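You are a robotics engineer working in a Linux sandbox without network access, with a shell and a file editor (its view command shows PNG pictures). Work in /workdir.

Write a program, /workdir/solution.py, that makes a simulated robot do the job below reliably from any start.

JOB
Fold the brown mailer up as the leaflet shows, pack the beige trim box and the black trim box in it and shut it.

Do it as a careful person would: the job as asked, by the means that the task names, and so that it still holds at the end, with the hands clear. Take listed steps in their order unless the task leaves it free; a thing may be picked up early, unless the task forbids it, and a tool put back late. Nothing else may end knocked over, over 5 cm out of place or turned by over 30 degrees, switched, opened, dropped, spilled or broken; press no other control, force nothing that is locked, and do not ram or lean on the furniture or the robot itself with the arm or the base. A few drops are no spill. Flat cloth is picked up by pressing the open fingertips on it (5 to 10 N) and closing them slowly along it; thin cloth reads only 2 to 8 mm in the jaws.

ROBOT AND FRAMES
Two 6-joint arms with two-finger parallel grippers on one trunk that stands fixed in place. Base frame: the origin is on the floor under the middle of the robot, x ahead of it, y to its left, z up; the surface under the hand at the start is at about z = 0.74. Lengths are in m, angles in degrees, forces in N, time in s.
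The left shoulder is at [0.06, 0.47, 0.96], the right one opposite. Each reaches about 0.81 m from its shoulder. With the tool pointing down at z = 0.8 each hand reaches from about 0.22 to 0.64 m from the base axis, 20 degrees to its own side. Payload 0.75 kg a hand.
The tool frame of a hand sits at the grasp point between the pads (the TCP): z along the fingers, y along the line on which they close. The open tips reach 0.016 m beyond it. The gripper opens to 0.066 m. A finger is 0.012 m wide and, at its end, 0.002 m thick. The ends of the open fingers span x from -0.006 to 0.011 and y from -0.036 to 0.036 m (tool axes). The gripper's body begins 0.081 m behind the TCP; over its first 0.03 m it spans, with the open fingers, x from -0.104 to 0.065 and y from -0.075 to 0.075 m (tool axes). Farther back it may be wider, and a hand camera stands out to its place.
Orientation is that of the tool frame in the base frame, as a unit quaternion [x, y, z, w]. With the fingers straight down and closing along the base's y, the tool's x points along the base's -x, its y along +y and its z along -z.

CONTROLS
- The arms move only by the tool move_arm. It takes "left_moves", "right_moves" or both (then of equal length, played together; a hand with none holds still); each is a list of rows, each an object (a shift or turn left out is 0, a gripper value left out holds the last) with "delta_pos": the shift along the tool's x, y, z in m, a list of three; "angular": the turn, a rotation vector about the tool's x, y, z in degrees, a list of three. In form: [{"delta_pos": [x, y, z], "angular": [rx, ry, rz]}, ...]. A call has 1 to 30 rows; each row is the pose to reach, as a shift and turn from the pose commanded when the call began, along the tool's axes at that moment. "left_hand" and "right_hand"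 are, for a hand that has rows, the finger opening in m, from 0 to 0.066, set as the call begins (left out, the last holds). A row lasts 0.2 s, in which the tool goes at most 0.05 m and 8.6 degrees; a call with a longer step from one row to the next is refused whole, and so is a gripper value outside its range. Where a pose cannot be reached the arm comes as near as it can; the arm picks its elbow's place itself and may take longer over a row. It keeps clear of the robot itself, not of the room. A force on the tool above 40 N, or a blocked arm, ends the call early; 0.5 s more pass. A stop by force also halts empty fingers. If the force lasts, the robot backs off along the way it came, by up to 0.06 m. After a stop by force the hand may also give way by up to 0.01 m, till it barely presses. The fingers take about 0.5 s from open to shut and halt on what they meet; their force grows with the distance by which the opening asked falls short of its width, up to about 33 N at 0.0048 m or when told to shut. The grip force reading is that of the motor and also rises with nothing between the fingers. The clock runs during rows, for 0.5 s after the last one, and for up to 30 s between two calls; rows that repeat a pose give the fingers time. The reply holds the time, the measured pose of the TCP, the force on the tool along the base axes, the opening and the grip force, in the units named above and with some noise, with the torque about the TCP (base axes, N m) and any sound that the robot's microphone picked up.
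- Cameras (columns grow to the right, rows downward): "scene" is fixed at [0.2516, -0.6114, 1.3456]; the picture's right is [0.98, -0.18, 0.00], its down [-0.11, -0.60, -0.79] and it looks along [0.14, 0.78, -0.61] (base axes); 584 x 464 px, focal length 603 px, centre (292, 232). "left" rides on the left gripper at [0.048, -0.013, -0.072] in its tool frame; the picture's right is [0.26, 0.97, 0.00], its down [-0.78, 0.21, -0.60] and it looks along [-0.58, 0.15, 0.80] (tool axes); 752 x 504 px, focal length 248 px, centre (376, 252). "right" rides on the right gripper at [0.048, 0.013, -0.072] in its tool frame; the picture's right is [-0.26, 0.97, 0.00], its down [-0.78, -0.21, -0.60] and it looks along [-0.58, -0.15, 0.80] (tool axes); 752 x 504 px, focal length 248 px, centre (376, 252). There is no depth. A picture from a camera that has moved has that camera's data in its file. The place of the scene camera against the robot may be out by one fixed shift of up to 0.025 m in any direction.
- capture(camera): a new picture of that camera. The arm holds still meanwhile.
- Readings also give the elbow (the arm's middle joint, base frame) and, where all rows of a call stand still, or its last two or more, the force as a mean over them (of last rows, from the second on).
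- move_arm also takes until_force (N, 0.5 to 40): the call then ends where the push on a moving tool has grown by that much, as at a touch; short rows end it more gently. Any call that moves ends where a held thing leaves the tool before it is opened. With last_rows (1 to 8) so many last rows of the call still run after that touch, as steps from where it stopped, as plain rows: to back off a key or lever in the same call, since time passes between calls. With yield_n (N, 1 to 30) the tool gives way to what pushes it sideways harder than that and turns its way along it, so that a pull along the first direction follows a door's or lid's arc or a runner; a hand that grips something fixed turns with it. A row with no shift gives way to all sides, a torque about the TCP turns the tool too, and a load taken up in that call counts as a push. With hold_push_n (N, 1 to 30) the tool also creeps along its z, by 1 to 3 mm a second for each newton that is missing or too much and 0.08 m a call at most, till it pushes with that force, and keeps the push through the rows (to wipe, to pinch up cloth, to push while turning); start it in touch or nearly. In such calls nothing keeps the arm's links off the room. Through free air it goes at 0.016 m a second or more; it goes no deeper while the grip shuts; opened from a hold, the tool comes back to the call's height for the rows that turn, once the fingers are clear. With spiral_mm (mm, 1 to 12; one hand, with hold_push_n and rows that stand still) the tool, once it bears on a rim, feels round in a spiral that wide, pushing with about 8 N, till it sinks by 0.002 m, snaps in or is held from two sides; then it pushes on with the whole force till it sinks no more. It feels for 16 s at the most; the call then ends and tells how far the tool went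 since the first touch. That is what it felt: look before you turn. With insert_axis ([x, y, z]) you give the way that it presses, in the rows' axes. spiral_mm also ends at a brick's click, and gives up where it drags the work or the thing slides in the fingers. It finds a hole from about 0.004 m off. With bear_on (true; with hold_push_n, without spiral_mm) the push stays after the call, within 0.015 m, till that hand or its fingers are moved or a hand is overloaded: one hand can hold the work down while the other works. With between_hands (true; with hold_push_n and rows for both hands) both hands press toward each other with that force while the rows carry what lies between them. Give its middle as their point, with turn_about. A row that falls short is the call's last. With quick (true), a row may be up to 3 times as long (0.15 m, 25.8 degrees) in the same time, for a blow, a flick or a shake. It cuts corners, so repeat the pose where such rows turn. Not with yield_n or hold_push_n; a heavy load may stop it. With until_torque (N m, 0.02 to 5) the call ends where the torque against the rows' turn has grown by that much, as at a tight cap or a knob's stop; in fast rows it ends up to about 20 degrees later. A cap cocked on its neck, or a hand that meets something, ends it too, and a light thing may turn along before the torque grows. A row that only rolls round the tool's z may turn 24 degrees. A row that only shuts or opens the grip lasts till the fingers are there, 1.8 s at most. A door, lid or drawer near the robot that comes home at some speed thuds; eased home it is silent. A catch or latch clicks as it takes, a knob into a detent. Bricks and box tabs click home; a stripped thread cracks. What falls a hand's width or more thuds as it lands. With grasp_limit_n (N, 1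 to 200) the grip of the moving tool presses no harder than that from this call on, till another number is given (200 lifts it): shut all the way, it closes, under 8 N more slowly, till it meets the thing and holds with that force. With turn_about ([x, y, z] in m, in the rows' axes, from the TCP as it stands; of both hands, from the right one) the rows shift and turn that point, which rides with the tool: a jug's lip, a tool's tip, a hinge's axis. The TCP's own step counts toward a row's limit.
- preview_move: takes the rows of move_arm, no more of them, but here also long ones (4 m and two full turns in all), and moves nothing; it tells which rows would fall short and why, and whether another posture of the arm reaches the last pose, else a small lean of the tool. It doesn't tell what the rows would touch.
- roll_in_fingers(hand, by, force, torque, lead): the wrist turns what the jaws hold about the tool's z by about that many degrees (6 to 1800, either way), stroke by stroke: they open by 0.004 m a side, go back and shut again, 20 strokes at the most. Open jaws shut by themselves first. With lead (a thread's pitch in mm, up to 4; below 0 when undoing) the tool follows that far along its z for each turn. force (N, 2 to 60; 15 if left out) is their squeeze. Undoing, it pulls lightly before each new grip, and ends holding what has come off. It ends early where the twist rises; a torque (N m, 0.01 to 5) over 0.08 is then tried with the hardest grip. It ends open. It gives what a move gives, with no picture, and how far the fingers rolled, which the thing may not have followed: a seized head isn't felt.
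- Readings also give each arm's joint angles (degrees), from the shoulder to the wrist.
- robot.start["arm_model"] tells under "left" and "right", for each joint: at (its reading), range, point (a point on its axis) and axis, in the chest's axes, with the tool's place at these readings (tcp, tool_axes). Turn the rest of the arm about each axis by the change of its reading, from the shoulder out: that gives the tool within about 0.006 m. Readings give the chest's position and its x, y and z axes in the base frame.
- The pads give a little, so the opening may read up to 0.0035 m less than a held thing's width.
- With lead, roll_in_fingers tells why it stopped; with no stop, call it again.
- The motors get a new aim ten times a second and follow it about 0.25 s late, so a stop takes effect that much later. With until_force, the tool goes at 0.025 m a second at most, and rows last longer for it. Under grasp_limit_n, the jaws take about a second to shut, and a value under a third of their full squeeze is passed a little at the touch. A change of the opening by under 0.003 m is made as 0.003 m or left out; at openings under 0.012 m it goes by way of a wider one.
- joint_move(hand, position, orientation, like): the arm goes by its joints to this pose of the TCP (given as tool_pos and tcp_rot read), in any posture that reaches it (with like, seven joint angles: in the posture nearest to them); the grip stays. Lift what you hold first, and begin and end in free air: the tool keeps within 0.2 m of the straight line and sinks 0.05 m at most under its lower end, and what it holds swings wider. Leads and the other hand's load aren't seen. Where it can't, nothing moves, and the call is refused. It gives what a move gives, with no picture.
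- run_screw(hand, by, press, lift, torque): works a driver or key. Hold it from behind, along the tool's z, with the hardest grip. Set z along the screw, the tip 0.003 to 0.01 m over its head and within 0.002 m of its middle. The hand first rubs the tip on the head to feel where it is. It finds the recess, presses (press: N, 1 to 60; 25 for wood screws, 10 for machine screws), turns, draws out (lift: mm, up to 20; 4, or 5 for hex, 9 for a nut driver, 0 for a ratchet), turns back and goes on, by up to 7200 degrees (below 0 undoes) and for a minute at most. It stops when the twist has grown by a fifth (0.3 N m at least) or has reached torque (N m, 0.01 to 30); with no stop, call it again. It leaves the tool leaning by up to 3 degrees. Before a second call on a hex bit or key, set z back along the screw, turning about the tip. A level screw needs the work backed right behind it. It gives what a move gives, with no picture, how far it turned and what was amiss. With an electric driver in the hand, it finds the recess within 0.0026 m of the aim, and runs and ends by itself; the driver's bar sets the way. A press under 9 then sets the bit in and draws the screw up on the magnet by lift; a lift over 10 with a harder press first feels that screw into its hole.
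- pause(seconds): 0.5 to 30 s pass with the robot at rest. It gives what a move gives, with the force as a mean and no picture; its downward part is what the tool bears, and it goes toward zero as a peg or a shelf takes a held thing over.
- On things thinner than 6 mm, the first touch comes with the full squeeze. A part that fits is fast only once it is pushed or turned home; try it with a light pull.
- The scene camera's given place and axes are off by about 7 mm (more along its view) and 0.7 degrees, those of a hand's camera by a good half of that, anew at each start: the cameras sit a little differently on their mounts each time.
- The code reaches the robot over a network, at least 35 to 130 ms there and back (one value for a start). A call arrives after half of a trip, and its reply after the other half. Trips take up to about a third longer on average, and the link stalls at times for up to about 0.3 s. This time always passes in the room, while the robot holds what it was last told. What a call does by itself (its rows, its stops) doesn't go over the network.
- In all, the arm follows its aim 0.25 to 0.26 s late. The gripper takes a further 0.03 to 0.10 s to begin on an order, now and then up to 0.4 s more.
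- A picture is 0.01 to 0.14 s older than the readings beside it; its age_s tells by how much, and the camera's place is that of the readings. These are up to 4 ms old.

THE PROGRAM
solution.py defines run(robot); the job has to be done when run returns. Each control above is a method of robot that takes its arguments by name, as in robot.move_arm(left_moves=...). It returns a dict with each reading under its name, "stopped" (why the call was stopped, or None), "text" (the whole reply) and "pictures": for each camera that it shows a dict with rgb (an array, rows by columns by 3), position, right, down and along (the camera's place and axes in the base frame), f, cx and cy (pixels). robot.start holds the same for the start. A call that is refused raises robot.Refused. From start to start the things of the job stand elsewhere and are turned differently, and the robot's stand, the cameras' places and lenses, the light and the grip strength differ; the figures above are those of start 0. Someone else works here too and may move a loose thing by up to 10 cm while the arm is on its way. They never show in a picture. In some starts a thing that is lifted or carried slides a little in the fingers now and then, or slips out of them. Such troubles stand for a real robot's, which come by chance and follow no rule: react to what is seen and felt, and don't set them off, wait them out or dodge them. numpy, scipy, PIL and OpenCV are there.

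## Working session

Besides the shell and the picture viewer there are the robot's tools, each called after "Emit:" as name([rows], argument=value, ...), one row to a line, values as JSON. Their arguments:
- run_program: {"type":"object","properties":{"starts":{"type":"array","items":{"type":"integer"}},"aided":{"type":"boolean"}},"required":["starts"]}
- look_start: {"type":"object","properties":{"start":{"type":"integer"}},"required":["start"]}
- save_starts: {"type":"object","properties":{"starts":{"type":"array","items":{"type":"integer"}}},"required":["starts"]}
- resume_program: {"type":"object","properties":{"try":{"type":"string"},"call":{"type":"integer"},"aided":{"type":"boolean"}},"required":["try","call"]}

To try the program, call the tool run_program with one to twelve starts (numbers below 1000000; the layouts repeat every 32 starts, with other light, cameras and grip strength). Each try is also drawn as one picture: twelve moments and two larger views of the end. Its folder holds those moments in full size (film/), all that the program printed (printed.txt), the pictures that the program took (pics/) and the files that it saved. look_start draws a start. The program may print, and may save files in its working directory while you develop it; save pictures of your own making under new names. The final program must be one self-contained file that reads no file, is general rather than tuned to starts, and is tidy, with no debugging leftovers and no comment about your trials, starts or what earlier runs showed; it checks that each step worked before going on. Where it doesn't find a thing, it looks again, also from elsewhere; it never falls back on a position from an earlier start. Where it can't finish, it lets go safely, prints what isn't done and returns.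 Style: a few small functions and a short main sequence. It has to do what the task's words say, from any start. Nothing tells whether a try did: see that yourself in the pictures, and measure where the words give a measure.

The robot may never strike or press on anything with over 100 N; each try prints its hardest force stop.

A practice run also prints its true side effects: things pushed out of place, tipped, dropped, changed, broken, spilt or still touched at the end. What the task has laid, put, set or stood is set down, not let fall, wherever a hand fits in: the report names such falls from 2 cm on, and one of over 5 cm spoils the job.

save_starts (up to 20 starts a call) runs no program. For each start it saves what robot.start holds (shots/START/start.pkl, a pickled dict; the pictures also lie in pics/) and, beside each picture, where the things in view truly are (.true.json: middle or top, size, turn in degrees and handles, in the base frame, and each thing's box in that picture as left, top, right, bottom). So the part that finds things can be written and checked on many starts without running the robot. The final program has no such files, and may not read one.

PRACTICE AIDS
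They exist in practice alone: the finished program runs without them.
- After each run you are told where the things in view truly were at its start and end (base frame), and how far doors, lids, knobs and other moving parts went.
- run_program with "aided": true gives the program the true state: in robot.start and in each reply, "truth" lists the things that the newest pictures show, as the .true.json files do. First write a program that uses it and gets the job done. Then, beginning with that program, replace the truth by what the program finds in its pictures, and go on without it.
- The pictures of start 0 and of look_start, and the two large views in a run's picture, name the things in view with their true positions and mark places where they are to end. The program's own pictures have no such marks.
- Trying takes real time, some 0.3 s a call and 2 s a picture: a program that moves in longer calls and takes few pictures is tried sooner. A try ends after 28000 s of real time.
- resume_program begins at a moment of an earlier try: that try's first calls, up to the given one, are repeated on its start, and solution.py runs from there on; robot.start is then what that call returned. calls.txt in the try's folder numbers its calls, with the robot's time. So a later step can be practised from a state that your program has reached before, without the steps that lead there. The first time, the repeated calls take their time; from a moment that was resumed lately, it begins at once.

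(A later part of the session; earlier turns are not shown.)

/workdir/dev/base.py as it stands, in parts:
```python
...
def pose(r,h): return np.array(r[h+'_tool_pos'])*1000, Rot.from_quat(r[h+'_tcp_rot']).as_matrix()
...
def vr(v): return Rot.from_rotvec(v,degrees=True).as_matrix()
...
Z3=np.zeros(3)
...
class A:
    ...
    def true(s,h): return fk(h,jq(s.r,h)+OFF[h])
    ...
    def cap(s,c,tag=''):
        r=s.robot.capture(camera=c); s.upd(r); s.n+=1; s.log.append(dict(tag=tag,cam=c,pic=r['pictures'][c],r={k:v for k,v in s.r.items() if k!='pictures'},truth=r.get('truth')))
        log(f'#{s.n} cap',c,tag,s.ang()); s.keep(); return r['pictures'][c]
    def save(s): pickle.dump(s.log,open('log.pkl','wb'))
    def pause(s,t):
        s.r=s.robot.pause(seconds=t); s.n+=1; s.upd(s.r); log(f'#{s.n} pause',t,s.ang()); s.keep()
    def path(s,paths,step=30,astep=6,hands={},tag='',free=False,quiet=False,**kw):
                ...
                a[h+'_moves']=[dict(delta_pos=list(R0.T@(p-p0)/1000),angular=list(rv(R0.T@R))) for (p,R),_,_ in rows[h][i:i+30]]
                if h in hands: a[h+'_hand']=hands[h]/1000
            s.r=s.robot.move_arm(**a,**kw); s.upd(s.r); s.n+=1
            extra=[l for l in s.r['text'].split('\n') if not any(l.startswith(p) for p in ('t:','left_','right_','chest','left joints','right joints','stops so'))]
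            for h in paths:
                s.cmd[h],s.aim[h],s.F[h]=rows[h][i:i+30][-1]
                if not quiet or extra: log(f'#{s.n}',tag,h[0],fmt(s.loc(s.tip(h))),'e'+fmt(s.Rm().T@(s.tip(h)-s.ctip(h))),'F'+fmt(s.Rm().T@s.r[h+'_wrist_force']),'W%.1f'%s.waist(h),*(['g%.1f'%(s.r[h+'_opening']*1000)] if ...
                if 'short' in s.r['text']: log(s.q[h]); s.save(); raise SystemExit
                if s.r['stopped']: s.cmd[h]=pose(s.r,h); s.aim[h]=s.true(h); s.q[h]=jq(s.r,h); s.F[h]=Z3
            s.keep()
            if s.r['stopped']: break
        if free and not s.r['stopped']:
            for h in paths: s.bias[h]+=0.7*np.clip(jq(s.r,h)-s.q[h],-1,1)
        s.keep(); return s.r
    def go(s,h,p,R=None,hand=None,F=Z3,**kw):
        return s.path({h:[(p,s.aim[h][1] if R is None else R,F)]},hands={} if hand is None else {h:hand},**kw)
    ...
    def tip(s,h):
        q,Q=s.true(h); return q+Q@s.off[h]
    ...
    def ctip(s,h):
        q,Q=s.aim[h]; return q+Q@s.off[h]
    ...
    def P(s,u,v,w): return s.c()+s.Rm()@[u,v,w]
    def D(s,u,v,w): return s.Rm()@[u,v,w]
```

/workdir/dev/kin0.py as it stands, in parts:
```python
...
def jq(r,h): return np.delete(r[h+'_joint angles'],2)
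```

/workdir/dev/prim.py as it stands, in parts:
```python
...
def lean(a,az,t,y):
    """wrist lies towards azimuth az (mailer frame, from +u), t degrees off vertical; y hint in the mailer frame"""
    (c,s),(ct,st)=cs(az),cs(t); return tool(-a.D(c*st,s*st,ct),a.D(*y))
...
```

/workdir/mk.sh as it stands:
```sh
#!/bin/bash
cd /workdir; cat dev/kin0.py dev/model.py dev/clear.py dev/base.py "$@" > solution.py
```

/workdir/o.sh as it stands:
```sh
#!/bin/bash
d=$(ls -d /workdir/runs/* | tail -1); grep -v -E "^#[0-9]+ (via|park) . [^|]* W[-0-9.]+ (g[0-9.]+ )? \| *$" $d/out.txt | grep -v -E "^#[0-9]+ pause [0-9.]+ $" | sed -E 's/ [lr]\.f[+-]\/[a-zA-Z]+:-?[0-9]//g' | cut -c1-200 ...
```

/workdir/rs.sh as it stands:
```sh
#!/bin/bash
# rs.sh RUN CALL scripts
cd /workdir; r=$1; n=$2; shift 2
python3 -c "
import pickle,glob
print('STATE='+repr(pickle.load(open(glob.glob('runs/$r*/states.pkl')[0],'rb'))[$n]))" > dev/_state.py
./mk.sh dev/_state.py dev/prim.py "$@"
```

```bash
cd /workdir && cat dev/kin0.py dev/model.py dev/clear.py && ./o.sh 60
```

```text
import numpy as np
from scipy.spatial.transform import Rotation as Rot
def rx(a): c,s=np.cos(a),np.sin(a); return np.array([[1,0,0],[0,c,-s],[0,s,c]])
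def ry(a): c,s=np.cos(a),np.sin(a); return np.array([[c,0,s],[0,1,0],[-s,0,c]])
def rz(a): c,s=np.cos(a),np.sin(a); return np.array([[c,-s,0],[s,c,0],[0,0,1]])
def fk(h,q,full=False):
    s=-1 if h=='left' else 1; q=np.radians(q)
    sh=np.array([60,-470*s,960.]); R1=rz(s*q[0]); R2=R1@ry(q[1]); el=sh+R2@[59.55,0,300]
    R3=R2@ry(q[2]); wr=el+R3@[0,0,300]; R4=R3@rz(s*q[3]); R5=R4@ry(q[4]); R6=R5@rz(s*q[5]); p=wr+R6@[0,0,199.7]
    if full: return p,R6,np.array([sh,sh,el,wr,wr,wr]),np.array([[0,0,s],R1[:,1],R1[:,1],s*R3[:,2],R4[:,1],s*R5[:,2]])
    return p,R6
def ik(h,p,R,flip=False):
    s=-1 if h=='left' else 1
    w=p-199.7*R[:,2]-np.array([60,-470*s,960.]); a=np.arctan2(w[1],w[0]); r=np.hypot(w[0],w[1]); d=np.hypot(r,w[2]); L=np.hypot(59.55,300)
    if d>L+300: return None
    o=np.arctan2(59.55,300); q2=np.arctan2(r,w[2])-np.arccos((L*L+d*d-9e4)/(2*L*d))-o; q3=np.pi-np.arccos((L*L+9e4-d*d)/(600*L))+o
    M=(rz(a)@ry(q2+q3)).T@R; q5=np.arccos(np.clip(M[2,2],-1,1)); q4=np.arctan2(M[1,2],M[0,2]); q6=np.arctan2(M[2,1],-M[2,0])
    if flip: q5=-q5; q4-=np.pi*np.sign(q4); q6-=np.pi*np.sign(q6)
    return np.degrees([s*a,q2,q3,s*q4,q5,s*q6])
def jq(r,h): return np.delete(r[h+'_joint angles'],2)
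TH=2.6
def mirror(half): return half+[(-u,v) for u,v in half[::-1]]
PANELS={'base':(None,None,0,mirror([(88.2,54.1),(88.2,-54.1)])),
 'front':('base',(0,-1),54.1,mirror([(85,-54.1),(85,-116.5),(9.5,-116.5),(8.2,-111.7),(4.7,-108.3)])),
 'back':('base',(0,1),54.1,mirror([(85,117.1),(85,54.1)])),
 'lid':('back',(0,1),117.1,mirror([(77,221.7),(77,117.1)])),
 'tuck':('lid',(0,1),221.7,mirror([(50,279),(58.5,277.3),(66,272.4),(70.8,265.3),(72.5,257),(72.5,221.7)]))}
for n,s in (('L',-1),('R',1)):
    def side(pts,t=1): return [(s*u,t*v) for u,v in pts][::s*t]
    ear=[(85,115),(108,114),(133.5,99.5),(133.5,61),(130,57),(85,57)]
    PANELS['wing'+n]=('lid',(s,0),77,side([(77,215),(130,196),(130,165),(122.5,152.5),(112,140.5),(101,130),(89,122.5),(77,119)]))
    PANELS['fear'+n]=('front',(s,0),85,side(ear,-1)); PANELS['bear'+n]=('back',(s,0),85,side(ear))
    PANELS['outer'+n]=('base',(s,0),88.2,side([(88.2,55),(151.3,55),(151.3,-55),(88.2,-55)]))
    PANELS['top'+n]=('outer'+n,(s,0),151.3,side([(151.3,51.5),(158,51.5),(158,-51.5),(151.3,-51.5)]))
    h=[(158,51.5),(217.5,48),(217.5,39),(221,37),(221,20),(217.5,18)]
    PANELS['inner'+n]=('top'+n,(s,0),158,side(h+[(u,-v) for u,v in h[::-1]]))
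def frames(ang):
    F={}
    for n,(par,e,d,_) in PANELS.items():
        if par is None: F[n]=(np.eye(3),np.zeros(3)); continue
        h=np.array([e[0]*d,e[1]*d,TH/2]); R=Rot.from_rotvec(np.array([e[1],-e[0],0])*ang.get(n,0),degrees=True).as_matrix()
        Rp,tp=F[par]; F[n]=(Rp@R,tp+Rp@(h-R@h))
    return F
from scipy.spatial import cKDTree
import cv2
def _prism(secs,step=4):
    out=[]
    for (z0,*a),(z1,*b) in zip(secs,secs[1:]):
        for t in np.linspace(0,1,int(abs(z1-z0)/step)+2):
            x0,x1,y0,y1=np.array(a)*(1-t)+np.array(b)*t; xs=np.linspace(x0,x1,int(abs(x1-x0)/step)+2); ys=np.linspace(y0,y1,int(abs(y1-y0)/step)+2)
            X,Y=np.meshgrid(xs,ys); m=np.ones(X.shape,bool)
            if 0<t<1: m[1:-1,1:-1]=0
            out.append(np.c_[X[m],Y[m],X[m]*0+z0+(z1-z0)*t])
    return np.vstack(out)
FING=_prism([(16,-3.5,8.5,0,2),(-40,-21,25,5,24),(-60,-26,28,6,27),(-81,-18,20,6,26)],3)
PARTS={'rail':_prism([(-81,-28,28,-76,76),(-105,-28,28,-76,76)]),'body':_prism([(-105,-38,22,-25,25),(-165,-38,25,-32,32),(-225,-25,25,-35,35)]),
 'd405':_prism([(-98,-104,-80,-25,25),(-122,-112,-40,-25,25),(-142,-85,-40,-25,25)])}
CAM=_prism([(-72,50,62,-10,10),(-84,25,67,-12,12),(-95,25,58,-12,12)])
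def handpts(h,p,R,g,q=None):
    d={k:v for k,v in PARTS.items()}; d['cam']=CAM+[0,-13 if h=='left' else 13,0]
    d['f+']=FING+[0,g/2,0]; d['f-']=d['f+']*[1,-1,1]
    d={k:v@R.T+p for k,v in d.items()}
    if q is not None:
        J=fk(h,q,True)[2]; a,b=J[2],J[3]; t=np.linspace(0,1,40)[:,None]; ax=(b-a)/300; n1=np.cross(ax,[0,0,1]); n1/=np.linalg.norm(n1); n2=np.cross(ax,n1)
        d['arm']=np.vstack([a+(b-a)*t+28*(np.cos(f)*n1+np.sin(f)*n2) for f in np.arange(0,6.28,.4)])
    return d
_PP={}
for n,(_,_,_,poly) in PANELS.items():
    poly=np.array(poly,'f4'); g=np.mgrid[poly[:,0].min():poly[:,0].max():3,poly[:,1].min():poly[:,1].max():3].reshape(2,-1).T
    g=[q for q in g if cv2.pointPolygonTest(poly,tuple(map(float,q)),False)>0]
    for a,b in zip(poly,np.roll(poly,-1,0)): g+=list(np.linspace(a,b,int(np.linalg.norm(b-a)/2)+2))
    _PP[n]=np.c_[np.array(g),np.full(len(g),TH/2)]
def clearance(hands,c,Rm,ang,lim=12):
    F=frames(ang); names=[];pts=[]
    for n,(R,t) in F.items(): pts.append((_PP[n]@R.T+t)@Rm.T+c); names+=[n]*len(_PP[n])
    T=cKDTree(np.vstack(pts)); out={}
    for h,d in hands.items():
        for k,v in d.items():
            dd,i=T.query(v,distance_upper_bound=lim+1.3)
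            for j in np.where(np.isfinite(dd))[0]:
                key=f'{h[0]}.{k}/{names[i[j]]}'; out[key]=min(out.get(key,99),dd[j]-1.3)
            if k[0]!='f' and v[:,2].min()-740<lim: out[f'{h[0]}.{k}/table']=v[:,2].min()-740
            t=np.linalg.norm(np.maximum(v[:,[0,2]]-[170,840],0),axis=1).min()
            if t<25: out[f'{h[0]}.{k}/trunk']=t
    if len(hands)==2:
        for k,v in hands['left'].items():
            T=cKDTree(v)
            for m,w in hands['right'].items():
                t=T.query(w,distance_upper_bound=30)[0].min()
                if t<30: out[f'l.{k}/r.{m}']=t
    return out
#187 via l (-232 -10 59) e(2 -3 -1) F(1 1 4) W-2.1 g0.0 front=72 back=62 fearL=73 bearL=70 fearR=59 bearR=66 lid=3 innerL=16 innerR=15 M=360,99,741/-90 | 
#191 in l (-215 -7 6) e(0 1 2) F(-3 -5 5) W0.9 M=359,99,741/-90 |
#192 raise l (-93 -9 54) e(-0 -1 2) F(-4 -4 3) W1.8 outerL=86 fearL=88 bearL=87 innerL=26 |
#194 ease l (-131 -11 40) e(3 -3 2) F(1 2 2) W-2.4 outerL=45 fearL=74 bearL=70 |
#197 via r (104 -24 111) e(-2 1 1) F(-7 5 -4) W-0.4 g65.5 outerL=44 M=359,98,741/-90 |
#198 via r (109 -24 111) e(-1 1 5) F(-1 0 3) W-0.3 g65.5  |
#199 via r (100 -4 109) e(0 1 4) F(0 0 4) W-0.1 g65.5  |
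#202 on r (56 4 61) e(6 4 -6) F(4 -3 20) W1.1 g65.3 front=78 back=56 bearR=62 M=359,98,742/-90 |
#203 draw r (56 6 59) e(6 5 -8) F(5 -1 19) W1.6 g51.8 front=84 back=61 fearL=79 fearR=57 bearR=61 |
#204 draw r (57 5 58) e(7 5 -9) F(6 -5 19) W1.6 g37.2 front=82 back=69 fearL=77 fearR=58 |
#205 draw r (59 2 54) e(7 3 -13) F(4 -3 16) W1.1 g22.8 back=79 outerL=42 outerR=1 bearL=74 bearR=59 M=360,100,743/-90 t1 |
#207 raise l (-97 -8 57) e(-0 -0 1) F(-2 -1 -6) W0.6 outerL=81 fearL=88 bearL=87 |
#208 roll 99 54 l (-100 -8 55) e(-2 1 1) F(-1 -0 -6) W1.4 g21.9 outerL=89 outerR=3 fearL=89 bearL=89 M=360,101,746/-90 t3 |
#209 roll 98 50 l (-106 -4 49) e(-8 2 -1) F(-6 -2 -4) W4.5 g43.5 outerL=92 outerR=4 fearL=101 bearL=98 topL=6 innerL=28 M=360,101,747/-89 t4 |
#210 roll 95 47 l (-101 -4 50) e(-6 6 2) F(-3 -0 -0) W3.3 g43.9 back=80 outerR=1 fearL=106 bearL=102 fearR=52 bearR=54 topL=26 innerL=56 M=360,101,741/-90 |
#211 roll 91 44 l (-92 -5 46) e(-1 3 2) F(-5 -4 4) W1.6 g44.0 outerL=90 fearL=90 bearL=90 topL=52 innerL=59 |
#212 roll 91 38 l (-90 -5 41) e(1 3 3) F(-5 -4 4) W1.0 g44.0 topL=61 innerL=65 |
#213 roll 91 28 l (-89 -3 33) e(2 5 5) F(-5 -3 4) W1.1 g44.2 topL=62 innerL=73 |
#214 roll 91 27 l (-90 -2 30) e(1 6 3) F(0 0 1) W0.7 g30.8 stopped in row 1 (left hand): the held thing left the tool; the commanded pose is now the measured one innerL=88 M=361,101,741/-90 |
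#215 roll 91 27 l (-90 -2 30) e(3 6 3) F(6 4 -5) W-0.7 g21.2 outerL=89 fearR=53 innerL=101 M=361,98,741/-90 |
#216 pinch l (-84 -3 30) e(1 5 3) F(6 3 -0) W0.0 g8.5 outerL=90 fearR=55 topL=63 innerL=116 M=361,98,742/-90 |
#218 cap left  
#219 pinch l (-84 -4 30) e(1 4 3) F(4 2 0) W0.0 g8.3  |
#221 cap scene  
```

```bash
cd /workdir && cat mont.py ev.py plan.py; ls runs/046_start18 runs/046_start18/pics runs/046_start18/film
```

```text
import sys,glob
from PIL import Image, ImageDraw
# mont.py run cols scale names...
run=sorted(glob.glob(f'/workdir/runs/{sys.argv[1]}*'))[-1] if sys.argv[1]!='-' else sorted(glob.glob('/workdir/runs/*'))[-1]
cols=int(sys.argv[2]);sc=float(sys.argv[3]);fs=[]
for n in sys.argv[4:]:
    fs+=sorted(glob.glob(f'{run}/pics/{n}*.png')) or sorted(glob.glob(f'{run}/{n}*.png'))+sorted(glob.glob(f'{run}/{n}*.jpg'))
ims=[]
for f in fs:
    im=Image.open(f)
    if f.endswith('left.png') or f.endswith('right.png'): im=im.rotate(180)
    im=im.point(lambda v:int(255*(v/255)**0.7)).resize((int(im.width*sc),int(im.height*sc)),Image.LANCZOS)
    ImageDraw.Draw(im).text((4,4),f.split('/')[-1],fill=(255,255,0)); ims.append(im)
W=max(i.width for i in ims);Hh=max(i.height for i in ims)
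o=Image.new('RGB',(W*cols,Hh*((len(ims)+cols-1)//cols)))
for i,im in enumerate(ims): o.paste(im,((i%cols)*W,(i//cols)*Hh))
o.save('/workdir/pics/m.png')
exec(''.join(open(f'/workdir/dev/{n}.py').read() for n in ('kin0','model','clear')))
def cs(a): return np.cos(np.radians(a)),np.sin(np.radians(a))
def tool(z,y):
    z=np.array(z,float);z/=np.linalg.norm(z);y=np.array(y,float);y=y-z*(y@z);y/=np.linalg.norm(y)
    return np.c_[np.cross(y,z),y,z]
def lean(az,t,y):
    (c,s),(ct,st)=cs(az),cs(t); return tool([-c*st,-s*st,-ct],y)
RM=rz(-np.pi/2)
def ev(tag,ang,*hs,xc=360,ycs=(60,150),lim=10):
    """hs: (hand, tip, R, opening, finger sign)"""
    s=f'{tag:12}'; far={}
    for yc in ycs:
        c=np.array([xc,yc,740.]); pts={}
        for h,tip,R,g,sg in hs:
            Rw=RM@R; p=c+RM@tip-Rw@[2.5,sg*g/2,16]; q=ik(h,p,Rw)
            if q is None: s+=f' {h[0]}:UNREACH'
            else: s+=f' {h[0]}:q3={q[2]:.0f},{q[3]:.0f},{q[4]:.0f},{q[5]:.0f}'
            pts[h]=handpts(h,p,Rw,g,q)
            if h=='right' and yc>=100:
                a=np.vstack(list(pts[h].values())); d=np.hypot(np.maximum(380-a[:,0],0),np.maximum(a[:,1]-(yc-395),0)).min()
                if d<50: far['up']=d
        for k,v in clearance(pts,c,RM,ang,lim).items(): far[k]=min(v,far.get(k,99))
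        s+=' |'
    print(s,' '.join(f'{k}:{v:.0f}' for k,v in far.items()))
def pt(ang,name,u,v,w=0):
    R,t=frames(ang)[name]; return R@[u,v,w]+t
# fast clearance: 2-D distance fields per panel
from scipy.ndimage import distance_transform_edt
SDF={}
for n,(_,_,_,poly) in PANELS.items():
    m=np.zeros((700,700),'u1'); cv2.fillPoly(m,[np.round(np.array(poly)+350).astype('i4')],1); SDF[n]=distance_transform_edt(1-m).astype('f4')
def gap(pts,F,skip=()):
    best=(99,'')
    for n,(R,t) in F.items():
        if n in skip: continue
        q=(pts-t)@R; m=abs(q[:,2]-1.3)<30
        if not m.any(): continue
        q=q[m]; i=np.clip(np.round(q[:,:2]+350).astype(int),0,699); d=np.hypot(SDF[n][i[:,1],i[:,0]],np.maximum(abs(q[:,2]-1.3)-1.3,0)).min()
        if d<best[0]: best=(d,n)
    return best
def local(h,tip,R,g=0,sg=0,cut=0):
    d=handpts(h,np.array(tip)-R@[2.5,sg*g/2,16],R,g); a=np.vstack(list(d.values()))
    return a[np.linalg.norm(a-tip,axis=1)>=cut]
def arm(h,tip,R,xc,ycs=(60,150),g=0,sg=0):
    """smallest q5, smallest q3, largest |q6|, or None"""
    qs=[ik(h,np.array([xc,yc,740.])+RM@tip-RM@R@[2.5,sg*g/2,16],RM@R) for yc in ycs]
    if any(q is None for q in qs): return None
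    qs=np.array(qs); return qs[:,4].min(),qs[:,2].min(),abs(qs[:,5]).max(),abs(qs[:,3]).max()
def trunk(a,xc): return np.linalg.norm(np.maximum(np.c_[a[:,1]+xc-170,a[:,2]-100],0),axis=1).min()
def orient(az,t,roll):
    """roll 0: y horizontal, D405 on top"""
    c,s=cs(az); R=lean(az,t,(s,-c,0)); return R@rz(np.radians(roll))
from ev import *
import itertools
_C={}
def body(h,g,sg,cut):
    k=(h,g,sg,cut)
    if k not in _C: a=local(h,np.zeros(3),np.eye(3),g,sg,cut); _C[k]=a[np.random.RandomState(0).rand(len(a))<0.25]
    return _C[k]
def score(h,tip,R,F,xc,g=0,sg=0,cut=45,n=None,other=None,skip=(),want=18,nmin=0.1):
    q=arm(h,tip,R,xc,g=g,sg=sg)
    if q is None: return 1e3,'unreach'
    a=body(h,g,sg,cut)@R.T+tip; gp=gap(a,F,skip); tb=a[:,2].min(); tr=trunk(a,xc)
    d=np.hypot(np.maximum(380-xc-a[:,1],0),np.maximum(395-a[:,0],0)).min() if h=='right' else 99
    w=tip-R[:,2]*235; d=min(d,np.hypot(max(380-xc-w[1],0),max(395-w[0],0))-40) if h=='right' else 99
    o=other.query(a,distance_upper_bound=60)[0].min() if other is not None else 99
    nn=-R[:,2]@n if n is not None else 1
    P=lambda x,k=1:(max(x,0)*k)**2
    c=P(want-gp[0])+P(12-tb)+P(35-tr,.7)+P(50-d,.4)+P(40-o,.6)+P(25-q[0],.8)+P(35-q[1],.5)+P(q[2]-150,.7)+P(q[3]-140,.5)+P(nmin-nn,30)
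    return c,f'{gp[1]}:{gp[0]:.0f} tb{tb:.0f} tr{tr:.0f} up{d:.0f} o{min(o,99):.0f} n{nn:.2f} q5={q[0]:.0f} q3={q[1]:.0f} q6={q[2]:.0f} q4={q[3]:.0f}'
def dp(h,keys,xc,azs,ts,rolls,smooth=.02,**kw):
    G=list(itertools.product(azs,ts,rolls)); Rs=[orient(*x) for x in G]; Q=Rot.from_matrix(np.array(Rs)).as_quat()
    T=smooth*np.degrees(2*np.arccos(np.clip(abs(Q@Q.T),0,1)))**2; acc=0; back=[]; info=[]
    for tip,ang,k in keys:
        F=frames(ang); r=[score(h,np.array(tip,float),R,F,xc,**{**kw,**k}) for R in Rs]; c=np.array([x[0] for x in r]); info.append(r)
        if back==[]: acc=c; back.append(None)
        else: M=acc[:,None]+T; back.append(M.argmin(0)); acc=c+M.min(0)
    i=acc.argmin(); tot=acc[i]; out=[]
    for b,r,k in zip(back[::-1],info[::-1],keys[::-1]):
        out.append(f'  {np.round(k[0])} {G[i]} {r[i][0]:.0f} {r[i][1]}'); i=b[i] if b is not None else i
    print('cost %.0f'%tot); print('\n'.join(out[::-1]))
def tree(h,tip,R,g=0,sg=0): return cKDTree(local(h,np.array(tip,float),R,g,sg))
runs/046_start18:
calls.txt
film
film.png
log.pkl
out.txt
pics
printed.txt
solution.py
states.pkl

runs/046_start18/film:
00_413s.png
01_413s.png
02_441s.png
03_441s.png
04_441s.png
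05_464s.png
06_464s.png
07_480s.png
08_480s.png
09_480s.png
10_480s.png
11_480s.png

runs/046_start18/pics:
262_left.json
262_left.png
265_scene.json
265_scene.png
```

```bash
cd /workdir && python3 mont.py 046 2 1.2 262 265; ls shots/18 shots/18/pics; tail -30 runs/046_start18/calls.txt
```

```text
shots/18:
pics
start.pkl

shots/18/pics:
000_left.json
000_left.png
000_left.true.json
000_right.json
000_right.png
000_right.true.json
000_scene.json
000_scene.png
000_scene.true.json
192 428.5 s move_arm
193 430.1 s pause
194 431.1 s move_arm
195 433.0 s move_arm
196 434.4 s move_arm
197 441.1 s move_arm
198 447.7 s move_arm
199 451.2 s move_arm
200 452.4 s move_arm
201 453.5 s move_arm
202 455.1 s move_arm
203 456.6 s move_arm
204 457.8 s move_arm
205 458.9 s move_arm
206 462.5 s pause
207 464.4 s move_arm
208 465.2 s move_arm
209 466.6 s move_arm
210 468.0 s move_arm
211 469.5 s move_arm
212 470.7 s move_arm
213 471.6 s move_arm
214 473.1 s move_arm
215 474.0 s move_arm
216 475.5 s move_arm
217 477.1 s pause
218 477.2 s capture
219 478.1 s move_arm
220 479.7 s pause
221 479.9 s capture
```

View /workdir/pics/m.png

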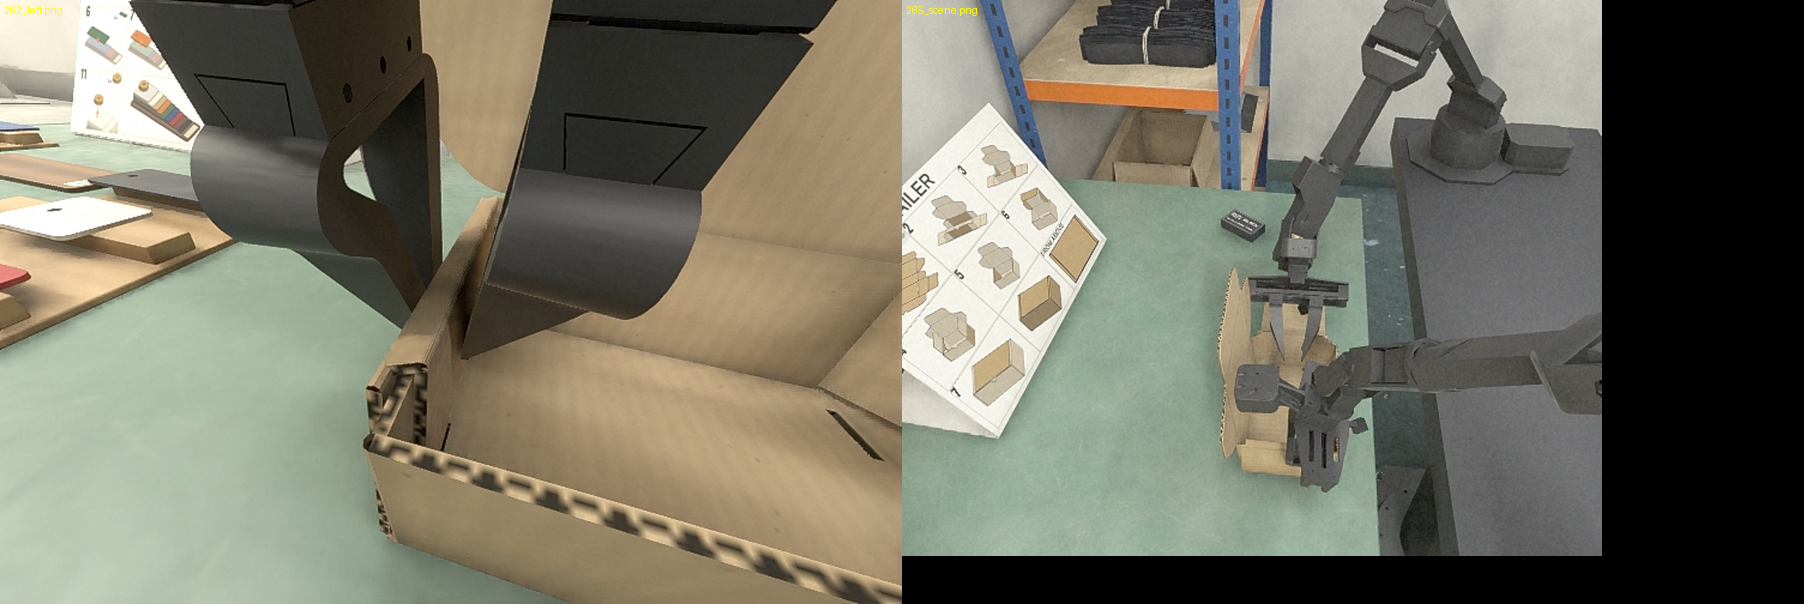

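```bash
cd /workdir && cat > dev/r.py <<'E'
def run(robot):
    a=A(robot); P,D=a.P,a.D; h='left'
    b=a.tip(h)
    a.go(h,a.ctip(h),hand=0,grasp_limit_n=12,tag='grip12')
    for F in (6,12,18,24,30):
        a.go(h,a.ctip(h),F=[0,0,-F],tag=f'down {F}'); a.pause(1)
    a.cap(h)
    a.go(h,a.ctip(h),hand=24,tag='open'); a.pause(2); a.cap(h)
    a.save()
E
./rs.sh 046 221 dev/seq.py dev/r.py
```

```text
(no output)
```

Emit:
resume_program(try="046_start18", call=221, aided=true)

```text
start 18: the program ran to its end; ended at 500 s after 15 calls; force stops 0; side effects: ml box left side is still touched; ml box left inner is still touched; ml box right front ear is still touched; ml box right dust is still touched; ml box right back ear is still touched; picture: runs/047_start18/film.png
truly, at the start (base frame, m): brown mailer middle [0.35, 0.003, 0.741], turned -99.0 degrees; trim box middle [0.355, -0.294, 0.75], turned -82.0 degrees; brown mailer inside top [0.354, 0.003, 0.743], turned -99.0 degrees; trim box middle [0.471, -0.305, 0.75], turned 148.0 degrees; brown mailer front wall middle [0.265, 0.017, 0.741], turned to 0.0 degrees (shut 90.0, open 0.0); brown mailer back wall middle [0.434, -0.01, 0.741], turned to -0.0 degrees (shut 90.0, open 0.0); brown mailer left outer wall middle [0.368, 0.122, 0.741], turned to -0.0 degrees (shut 90.0, open 0.0); brown mailer right outer wall middle [0.331, -0.115, 0.741], turned to -0.0 degrees (shut 90.0, open 0.0); brown mailer left front ear middle [0.283, 0.124, 0.741], turned to -0.0 degrees (shut 90.0, open 0.0); brown mailer left back ear middle [0.449, 0.098, 0.741], turned to 0.0 degrees (shut 90.0, open 0.0); brown mailer right front ear middle [0.25, -0.091, 0.741], turned to -0.0 degrees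 (shut 90.0, open 0.0); brown mailer right back ear middle [0.416, -0.117, 0.741], turned to 0.0 degrees (shut 90.0, open 0.0); brown mailer left wall top middle [0.373, 0.156, 0.741], turned to 0.0 degrees (shut 90.0, open 0.0); brown mailer right wall top middle [0.326, -0.15, 0.741], turned to 0.0 degrees (shut 90.0, open 0.0); brown mailer lid middle [0.517, -0.023, 0.741], turned to -0.0 degrees (shut 90.0, open 0.0); brown mailer left inner wall middle [0.379, 0.19, 0.741], turned to 0.0 degrees (shut 90.0, open 0.0)
truly, at the end (base frame, m): brown mailer middle [0.366, 0.107, 0.752], turned -92.0 degrees; brown mailer inside top [0.37, 0.107, 0.753], turned -92.0 degrees; trim box middle [0.471, -0.305, 0.75], turned 148.0 degrees; brown mailer left outer wall middle [0.368, 0.192, 0.792], turned to 89.4 degrees (shut 90.0, open 0.0); brown mailer left inner wall middle [0.368, 0.178, 0.796], turned to 109.8 degrees (shut 90.0, open 0.0); brown mailer left front ear middle [0.334, 0.189, 0.793], turned to 89.4 degrees (shut 90.0, open 0.0); brown mailer left wall top middle [0.368, 0.186, 0.825], turned to 54.7 degrees (shut 90.0, open 0.0); brown mailer left back ear middle [0.403, 0.187, 0.793], turned to 89.4 degrees (shut 90.0, open 0.0); brown mailer right front ear middle [0.325, 0.008, 0.775], turned to 58.6 degrees (shut 90.0, open 0.0); brown mailer right back ear middle [0.402, 0.005, 0.775], turned to 56.7 degrees (shut 90.0, open 0.0); brown mailer right outer wall middle [0.362, -0.013, 0.742], turned to 4.5 degrees (shut 90.0, open 0.0); brown mailer front wall middle [0.307, 0.105, 0.782], turned to 81.9 degrees (shut 90.0, open 0.0); brown mailer right lid wing middle [0.431, -0.006, 0.856], turned to 0.1 degrees (shut 90.0, open 0.0); brown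 mailer right wall top middle [0.361, -0.048, 0.742], turned to -0.0 degrees (shut 90.0, open 0.0); brown mailer back wall middle [0.424, 0.102, 0.783], turned to 81.6 degrees (shut 90.0, open 0.0); brown mailer lid middle [0.434, 0.093, 0.866], turned to 2.2 degrees (shut 90.0, open 0.0)
truly, parts that move: brown mailer front wall turns from 90 (shut) to 0 (open) degrees: 0 at the start, 0 to 84.1 on the way, 81.9 at the end; brown mailer back wall turns from 90 (shut) to 0 (open) degrees: -0 at the start, -0 to 81.6 on the way, 81.6 at the end; brown mailer left outer wall turns from 90 (shut) to 0 (open) degrees: -0 at the start, -0 to 92.2 on the way, 89.4 at the end; brown mailer right outer wall turns from 90 (shut) to 0 (open) degrees: -0 at the start, -0 to 4.5 on the way, 4.5 at the end; brown mailer left front ear turns from 90 (shut) to 0 (open) degrees: -0 at the start, -0 to 105.5 on the way, 89.4 at the end; brown mailer left back ear turns from 90 (shut) to 0 (open) degrees: 0 at the start, 0 to 102.4 on the way, 89.4 at the end; brown mailer right front ear turns from 90 (shut) to 0 (open) degrees: -0 at the start, -0 to 58.8 on the way, 58.6 at the end; brown mailer right back ear turns from 90 (shut) to 0 (open) degrees: 0 at the start, 0 to 65.6 on the way, 56.7 at the end
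```

```bash
cd /workdir && ./o.sh
```

```text
#222 grip12 l (-84 -3 31) e(1 5 4) F(3 2 -1) W0.0 g8.3 front=82 back=81 outerL=90 fearL=90 bearL=90 fearR=55 bearR=55 topL=63 lid=3 innerL=117 innerR=15 M=361,98,742/-90 |
#223 down 6 l (-84 -1 30) e(1 4 3) F(1 1 10) W0.0 g8.3 M=360,98,741/-89 |
#225 down 12 l (-84 -0 30) e(1 5 3) F(-1 -0 14) W0.0 g8.3 M=360,98,742/-89 | 
#226 pause 1 M=360,98,741/-89
#227 down 18 l (-84 -1 30) e(1 5 3) F(0 -1 19) W0.0 g8.3 M=360,98,742/-89 | 
#228 pause 1 M=360,98,741/-89
#229 down 24 l (-84 -3 23) e(-1 2 -4) F(4 4 12) W0.0 g9.1 bearR=52 M=359,100,742/-89 | 
#231 down 30 l (-85 -5 17) e(-4 -1 -10) F(4 4 13) W-0.3 g9.0 topL=64 lid=2 M=358,102,741/-89 | 
#232 pause 1 innerL=116
#233 cap left  
#234 open l (-76 -11 28) e(-1 4 1) F(0 -1 -6) W0.0 g24.2 outerR=4 fearR=59 bearR=57 topL=55 innerL=110 M=366,107,752/-92 t6 |
#236 cap left  
```

```bash
cd /workdir && cat > dev/r.py <<'E'
def run(robot):
    a=A(robot); P,D=a.P,a.D; h='left'; o='right'
    a.go(h,a.ctip(h),hand=0,grasp_limit_n=15,F=[0,0,-8],tag='grip15')
    R=lean(a,0,70,(0,-1,0))
    a.go(o,P(55,0,82),R,hand=24,tag='up'); a.go(o,P(55,0,82),R,hand=66,tag='open')
    for e in (1,-1,1,-1):
        Re=vr(D(-e*7,0,0))@R
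        a.go(o,P(55,e*2,78),Re,quiet=True); a.go(o,P(55,e*2,72),F=[0,0,-12],step=4,tag='on')
        for d in (4,8,12):
            a.go(o,P(55,e*(2-d),72),F=D(0,-e*3,-14),step=4,tag=f'draw {e} {d}')
        a.go(o,a.tip(o)+[0,0,12],tag='off')
    a.cap(h)
    a.save()
E
./rs.sh 046 221 dev/seq.py dev/r.py
```

```text
(no output)
```

Emit:
resume_program(try="046_start18", call=221, aided=true)

```text
start 18: the program ran to its end; ended at 513 s after 28 calls; force stops 0; side effects: ml box left side is still touched; ml box left inner is still touched; ml box right dust is still touched; picture: runs/048_start18/film.png
truly, at the start (base frame, m): brown mailer middle [0.35, 0.003, 0.741], turned -99.0 degrees; trim box middle [0.355, -0.294, 0.75], turned -82.0 degrees; brown mailer inside top [0.354, 0.003, 0.743], turned -99.0 degrees; trim box middle [0.471, -0.305, 0.75], turned 148.0 degrees; brown mailer front wall middle [0.265, 0.017, 0.741], turned to 0.0 degrees (shut 90.0, open 0.0); brown mailer back wall middle [0.434, -0.01, 0.741], turned to -0.0 degrees (shut 90.0, open 0.0); brown mailer left outer wall middle [0.368, 0.122, 0.741], turned to -0.0 degrees (shut 90.0, open 0.0); brown mailer right outer wall middle [0.331, -0.115, 0.741], turned to -0.0 degrees (shut 90.0, open 0.0); brown mailer left front ear middle [0.283, 0.124, 0.741], turned to -0.0 degrees (shut 90.0, open 0.0); brown mailer left back ear middle [0.449, 0.098, 0.741], turned to 0.0 degrees (shut 90.0, open 0.0); brown mailer right front ear middle [0.25, -0.091, 0.741], turned to -0.0 degrees (shut 90.0, open 0.0); brown mailer right back ear middle [0.416, -0.117, 0.741], turned to 0.0 degrees (shut 90.0, open 0.0); brown mailer left wall top middle [0.373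, 0.156, 0.741], turned to 0.0 degrees (shut 90.0, open 0.0); brown mailer right wall top middle [0.326, -0.15, 0.741], turned to 0.0 degrees (shut 90.0, open 0.0); brown mailer lid middle [0.517, -0.023, 0.741], turned to -0.0 degrees (shut 90.0, open 0.0); brown mailer left inner wall middle [0.379, 0.19, 0.741], turned to 0.0 degrees (shut 90.0, open 0.0)
truly, at the end (base frame, m): brown mailer middle [0.365, 0.099, 0.746], turned -87.0 degrees; trim box middle [0.355, -0.294, 0.75], turned -82.0 degrees; brown mailer inside top [0.369, 0.099, 0.748], turned -87.0 degrees; trim box middle [0.471, -0.305, 0.75], turned 148.0 degrees; brown mailer left inner wall middle [0.36, 0.182, 0.777], turned to 117.9 degrees (shut 90.0, open 0.0); brown mailer left outer wall middle [0.36, 0.188, 0.773], turned to 90.3 degrees (shut 90.0, open 0.0); brown mailer left wall top middle [0.36, 0.187, 0.806], turned to 61.8 degrees (shut 90.0, open 0.0); brown mailer left front ear middle [0.325, 0.183, 0.775], turned to 89.9 degrees (shut 90.0, open 0.0); brown mailer left back ear middle [0.395, 0.187, 0.775], turned to 89.9 degrees (shut 90.0, open 0.0); brown mailer right lid wing middle [0.445, 0.01, 0.865], turned to -8.4 degrees (shut 90.0, open 0.0); brown mailer right back ear middle [0.408, 0.007, 0.784], turned to 62.0 degrees (shut 90.0, open 0.0); brown mailer right front ear middle [0.332, 0.0, 0.784], turned to 55.2 degrees (shut 90.0, open 0.0); brown mailer lid middle [0.435, 0.109, 0.86], turned to 1.2 degrees (shut 90.0, open 0.0); brown mailer front wall middle [0.307, 0.097, 0.777], turned to 82.1 degrees (shut 90.0, open 0.0); brown mailer left lid wing middle [0.429, 0.209, 0.855], turned to -0.3 degrees (shut 90.0, open 0.0); brown mailer right outer wall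 middle [0.372, -0.021, 0.753], turned to 0.3 degrees (shut 90.0, open 0.0)
truly, parts that move: brown mailer front wall turns from 90 (shut) to 0 (open) degrees: 0 at the start, 0 to 82.1 on the way, 82.1 at the end; brown mailer back wall turns from 90 (shut) to 0 (open) degrees: -0 at the start, -0 to 83.7 on the way, 81.2 at the end; brown mailer left outer wall turns from 90 (shut) to 0 (open) degrees: -0 at the start, -0 to 90.3 on the way, 90.3 at the end; brown mailer right outer wall turns from 90 (shut) to 0 (open) degrees: -0 at the start, -0 to 0.3 on the way, 0.3 at the end; brown mailer left front ear turns from 90 (shut) to 0 (open) degrees: -0 at the start, -0 to 89.9 on the way, 89.9 at the end; brown mailer left back ear turns from 90 (shut) to 0 (open) degrees: 0 at the start, 0 to 89.9 on the way, 89.9 at the end; brown mailer right front ear turns from 90 (shut) to 0 (open) degrees: -0 at the start, -0 to 55.2 on the way, 55.2 at the end; brown mailer right back ear turns from 90 (shut) to 0 (open) degrees: 0 at the start, 0 to 62.1 on the way, 62 at the end
```

```bash
cd /workdir && ./o.sh
```

```text
#222 grip15 l (-85 -4 29) e(0 4 2) F(0 0 10) W0.0 g8.3 front=82 back=81 outerL=90 fearL=90 bearL=90 fearR=55 bearR=54 topL=63 lid=3 innerL=117 innerR=15 M=361,98,741/-90 |
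#223 up r (51 8 104) e(-4 7 22) F(-6 3 -6) W0.8 g24.0 lid=2 M=360,98,742/-90 |
#224 open r (51 8 106) e(-4 8 24) F(-5 4 -5) W1.2 g66.0  |
#226 on r (58 8 70) e(4 7 -2) F(-1 2 2) W1.4 lid=1 wingR=-2 M=360,98,741/-90 |
#227 draw 1 4 r (57 2 67) e(2 4 -5) F(-3 5 3) W3.8 bearR=57 wingR=-1 |
#228 draw 1 8 r (56 -7 67) e(1 -1 -5) F(-6 5 -3) W2.9 back=84 bearR=60 |
#229 draw 1 12 r (56 -14 65) e(1 -4 -7) F(-3 4 -4) W2.3 M=360,98,742/-90 |
#230 off r (51 -7 99) e(-5 7 22) F(-5 3 -6) W0.8 wingR=-4 |
#232 on r (59 4 71) e(4 6 -1) F(-1 1 3) W1.9 q(119 42 -155) wingR=-1 |
#233 draw -1 4 r (64 16 67) e(9 14 -5) F(6 -6 4) W0.6 wingR=-4 |
#234 draw -1 8 r (63 16 66) e(8 12 -6) F(5 -8 5) W0.2 wingR=-5 M=361,98,741/-89 |
#235 draw -1 12 r (63 20 66) e(8 10 -6) F(6 -7 4) W-0.2 back=81 M=361,98,742/-89 |
#236 off r (57 21 99) e(-6 4 21) F(-0 -1 -6) W0.0 wingR=-8 M=364,98,747/-88 t3 |
#238 on r (59 9 71) e(4 7 -1) F(0 1 2) W1.7 topL=62 innerL=118 wingR=-2 M=363,99,742/-88 |
#239 draw 1 4 r (57 2 68) e(2 3 -4) F(-1 4 4) W3.4 bearR=61 M=362,99,741/-88 |
#240 draw 1 8 r (57 -5 67) e(2 1 -5) F(-6 7 -3) W3.1  |
#241 draw 1 12 r (56 -16 63) e(1 -7 -9) F(-5 4 -5) W1.8  |
#242 off r (52 -8 96) e(-4 8 21) F(-4 4 -6) W1.0  |
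#244 on r (60 4 71) e(5 7 -1) F(-1 0 3) W1.8  |
#245 draw -1 4 r (65 18 66) e(10 15 -6) F(5 -5 4) W1.1  |
#246 draw -1 8 r (64 18 66) e(9 12 -6) F(7 -6 4) W0.4 wingR=-4 M=362,99,742/-88 |
#247 draw -1 12 r (64 21 66) e(9 11 -6) F(6 -8 4) W0.3 wingR=-6 M=362,99,741/-88 |
#248 off r (58 21 99) e(-6 4 21) F(1 -2 -6) W0.1 wingR=-8 M=365,99,746/-87 t3 |
#249 cap left  
```

```bash
cd /workdir && python3 - <<'E'
s=open('dev/base.py').read()
s=s.replace("""                if s.r['stopped']: s.cmd[h]=pose(s.r,h); s.aim[h]=s.true(h); s.q[h]=jq(s.r,h); s.F[h]=Z3
""","""            if s.r['stopped']:
                for h in H: s.cmd[h]=pose(s.r,h); s.aim[h]=s.true(h); s.q[h]=jq(s.r,h); s.F[h]=Z3; s.b[h]=np.zeros(6)
""")
open('dev/base.py','w').write(s)
E
cat > dev/r.py <<'E'
def run(robot):
    a=A(robot); P,D=a.P,a.D; h='left'; o='right'
    a.cmd[o]=pose(a.r,o); a.aim[o]=a.true(o); a.q[o]=jq(a.r,o); a.F[o]=Z3; a.b[o]=np.zeros(6)
    a.go(h,a.ctip(h),hand=0,grasp_limit_n=15,F=[0,0,-8],tag='grip15')
    R=lean(a,0,70,(0,-1,0))
    a.go(o,P(58,-3,82),R,hand=24,tag='up'); a.go(o,P(58,-3,82),R,hand=66,tag='open')
    for e in (1,-1,1,-1):
        Re=vr(D(-e*7,0,0))@R
        a.go(o,P(58,-3,78),Re,hand=66,quiet=True); a.go(o,P(58,-3,70),F=[0,0,-12],step=4,tag='on')
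        for g in (56,46,36):
            a.go(o,P(58,-3,69),F=D(0,-e*3,-14),hand=g,tag=f'draw {e}')
        a.go(o,a.tip(o)+[0,0,12],tag='off')
    a.cap(h)
    a.save()
E
./rs.sh 046 221 dev/seq.py dev/r.py
```

```text
(no output)
```

Emit:
resume_program(try="046_start18", call=221, aided=true)

```text
start 18: the program ran to its end; ended at 515 s after 28 calls; force stops 0; side effects: ml box left side is still touched; ml box left inner is still touched; picture: runs/049_start18/film.png
truly, at the start (base frame, m): brown mailer middle [0.35, 0.003, 0.741], turned -99.0 degrees; trim box middle [0.355, -0.294, 0.75], turned -82.0 degrees; brown mailer inside top [0.354, 0.003, 0.743], turned -99.0 degrees; trim box middle [0.471, -0.305, 0.75], turned 148.0 degrees; brown mailer front wall middle [0.265, 0.017, 0.741], turned to 0.0 degrees (shut 90.0, open 0.0); brown mailer back wall middle [0.434, -0.01, 0.741], turned to -0.0 degrees (shut 90.0, open 0.0); brown mailer left outer wall middle [0.368, 0.122, 0.741], turned to -0.0 degrees (shut 90.0, open 0.0); brown mailer right outer wall middle [0.331, -0.115, 0.741], turned to -0.0 degrees (shut 90.0, open 0.0); brown mailer left front ear middle [0.283, 0.124, 0.741], turned to -0.0 degrees (shut 90.0, open 0.0); brown mailer left back ear middle [0.449, 0.098, 0.741], turned to 0.0 degrees (shut 90.0, open 0.0); brown mailer right front ear middle [0.25, -0.091, 0.741], turned to -0.0 degrees (shut 90.0, open 0.0); brown mailer right back ear middle [0.416, -0.117, 0.741], turned to 0.0 degrees (shut 90.0, open 0.0); brown mailer left wall top middle [0.373, 0.156, 0.741], turned to 0.0 degrees (shut 90.0, open 0.0); brown mailer right wall top middle [0.326, -0.15, 0.741], turned to 0.0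 degrees (shut 90.0, open 0.0); brown mailer lid middle [0.517, -0.023, 0.741], turned to -0.0 degrees (shut 90.0, open 0.0); brown mailer left inner wall middle [0.379, 0.19, 0.741], turned to 0.0 degrees (shut 90.0, open 0.0)
truly, at the end (base frame, m): brown mailer middle [0.36, 0.098, 0.741], turned -90.0 degrees; brown mailer inside top [0.364, 0.098, 0.743], turned -90.0 degrees; trim box middle [0.471, -0.305, 0.75], turned 148.0 degrees; brown mailer left inner wall middle [0.359, 0.18, 0.776], turned to 115.7 degrees (shut 90.0, open 0.0); brown mailer left outer wall middle [0.359, 0.187, 0.773], turned to 90.2 degrees (shut 90.0, open 0.0); brown mailer left wall top middle [0.359, 0.183, 0.806], turned to 64.1 degrees (shut 90.0, open 0.0); brown mailer left front ear middle [0.33, 0.183, 0.771], turned to 89.7 degrees (shut 90.0, open 0.0); brown mailer left back ear middle [0.39, 0.184, 0.772], turned to 89.8 degrees (shut 90.0, open 0.0); brown mailer right front ear middle [0.33, 0.005, 0.771], turned to 69.0 degrees (shut 90.0, open 0.0); brown mailer right back ear middle [0.394, 0.005, 0.772], turned to 68.2 degrees (shut 90.0, open 0.0); brown mailer right lid wing middle [0.42, -0.001, 0.857], turned to -1.1 degrees (shut 90.0, open 0.0); brown mailer right outer wall middle [0.361, -0.022, 0.742], turned to 0.3 degrees (shut 90.0, open 0.0); brown mailer left lid wing middle [0.418, 0.199, 0.857], turned to -0.3 degrees (shut 90.0, open 0.0); brown mailer front wall middle [0.307, 0.098, 0.773], turned to 91.4 degrees (shut 90.0, open 0.0); brown mailer lid middle [0.419, 0.099, 0.857], turned to -1.5 degrees (shut 90.0, open 0.0); brown mailer back wall middle [0.415, 0.099, 0.773], turned to 88.2 degrees (shut 90.0, open 0.0)
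truly, parts that move: brown mailer front wall turns from 90 (shut) to 0 (open) degrees: 0 at the start, 0 to 91.4 on the way, 91.4 at the end; brown mailer back wall turns from 90 (shut) to 0 (open) degrees: -0 at the start, -0 to 91.4 on the way, 88.2 at the end; brown mailer left outer wall turns from 90 (shut) to 0 (open) degrees: -0 at the start, -0 to 90.3 on the way, 90.2 at the end; brown mailer right outer wall turns from 90 (shut) to 0 (open) degrees: -0 at the start, -0 to 0.3 on the way, 0.3 at the end; brown mailer left front ear turns from 90 (shut) to 0 (open) degrees: -0 at the start, -0 to 89.8 on the way, 89.7 at the end; brown mailer left back ear turns from 90 (shut) to 0 (open) degrees: 0 at the start, 0 to 89.8 on the way, 89.8 at the end; brown mailer right front ear turns from 90 (shut) to 0 (open) degrees: -0 at the start, -0 to 71.6 on the way, 69 at the end; brown mailer right back ear turns from 90 (shut) to 0 (open) degrees: 0 at the start, 0 to 72.6 on the way, 68.2 at the end
```

```bash
cd /workdir && ./o.sh
```

```text
#222 grip15 l (-84 -1 30) e(1 4 3) F(0 0 10) W0.0 g8.3 front=82 back=81 outerL=90 fearL=90 bearL=90 fearR=55 bearR=54 topL=63 lid=3 innerL=117 innerR=15 M=360,98,741/-89 |
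#223 up r (56 -4 80) e(-2 -2 -3) F(-6 3 -6) W-0.9 g24.0 lid=2 M=360,98,742/-90 |
#224 open r (57 -5 81) e(-1 -2 -1) F(-5 3 -7) W-0.3 g66.0  |
#226 on r (58 -5 67) e(0 -1 -3) F(6 -3 18) W-0.3 g64.7 M=360,98,741/-89 |
#227 draw 1 r (58 -6 65) e(-0 -4 -4) F(4 -1 19) W2.1 g54.9 back=86 bearR=54 | l.d405/tuck:-0
#228 draw 1 r (59 -7 63) e(1 -5 -6) F(4 -0 17) W2.2 g46.3 back=91 lid=-6 M=360,98,741/-90 | l.d405/tuck:-1
#229 draw 1 r (57 -15 56) e(-1 -12 -13) F(-2 4 11) W0.5 g37.6 bearR=62 | l.d405/tuck:-1
#230 off r (56 -14 68) e(-1 1 -1) F(-6 4 -6) W0.6 g34.8 back=90 lid=-4 | l.d405/tuck:0
#232 on r (61 -1 66) e(3 2 -4) F(3 -1 16) W0.9 front=84 fearR=56 | l.d405/tuck:-0
#233 draw -1 r (62 3 64) e(4 6 -5) F(3 -4 17) W-1.6 g56.6 q(117 43 -155) front=91 back=88 topL=64 |
#234 draw -1 r (61 -0 64) e(3 2 -5) F(3 -6 16) W-2.3 g46.2 q(117 43 -155) fearR=61 |
#235 draw -1 r (60 -4 62) e(2 -1 -7) F(2 -4 15) W-3.0 g36.4 q(117 43 -155) fearR=65 |
#236 off r (57 -2 75) e(-2 2 1) F(-2 3 -5) W0.3 g35.9 lid=-2 | l.d405/tuck:1
#238 on r (59 -5 67) e(1 -2 -3) F(7 -5 19) W-0.3 g64.8 back=87 bearR=61 wingR=-1 |
#239 draw 1 r (59 -5 65) e(1 -2 -4) F(3 2 17) W2.6 g55.4 back=91 lid=-6 innerL=116 | l.d405/tuck:-1
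#240 draw 1 r (59 -4 64) e(1 -1 -5) F(2 0 16) W2.9 g46.4 bearR=62 | l.d405/tuck:-0
#241 draw 1 r (56 -14 57) e(-2 -11 -12) F(-1 1 12) W0.8 g35.3 bearR=73 | l.d405/tuck:-0 r.rail/wingR:1
#242 off r (55 -13 67) e(-0 1 -2) F(-5 5 -7) W0.4 g35.6 front=90 back=90 fearR=61 bearR=68 lid=-4 | l.d405/tuck:0
#244 on r (60 -4 66) e(2 -1 -4) F(4 -2 16) W0.4 g65.4 back=89 lid=-2 | l.d405/tuck:1
#245 draw -1 r (59 -3 65) e(1 0 -4) F(5 -6 20) W-2.8 g56.6 q(117 43 -155) front=91 fearR=66 | l.d405/tuck:0
#246 draw -1 r (58 -5 64) e(0 -2 -5) F(4 -6 20) W-3.2 g47.0 q(117 43 -155) fearR=69 | l.d405/tuck:-0
#247 draw -1 r (58 -6 63) e(0 -3 -6) F(4 -8 19) W-3.5 g36.4 q(117 43 -155) fearR=72 | l.d405/tuck:0
#248 off r (56 -4 75) e(-2 2 0) F(-5 5 -6) W0.2 g35.7 fearR=69 | l.d405/tuck:1
#249 cap left  
```

```bash
cd /workdir && cat > dev/r.py <<'E'
def run(robot):
    a=A(robot); P,D=a.P,a.D; h='left'; o='right'
    for F in (12,18,24):
        a.go(h,a.ctip(h),F=[0,0,-F],tag=f'down {F}'); a.pause(1)
    a.go(h,a.ctip(h),F=[0,0,-6],tag=f'ease')
    a.go(h,a.ctip(h),F=[0,0,-6],hand=0,grasp_limit_n=6,tag=f'6');a.pause(1)
    a.go(h,a.ctip(h),F=[0,0,-12],tag=f'down');a.pause(1)
    a.cap(h)
    a.save()
E
./rs.sh 049 249 dev/seq.py dev/r.py
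```

```text
(no output)
```

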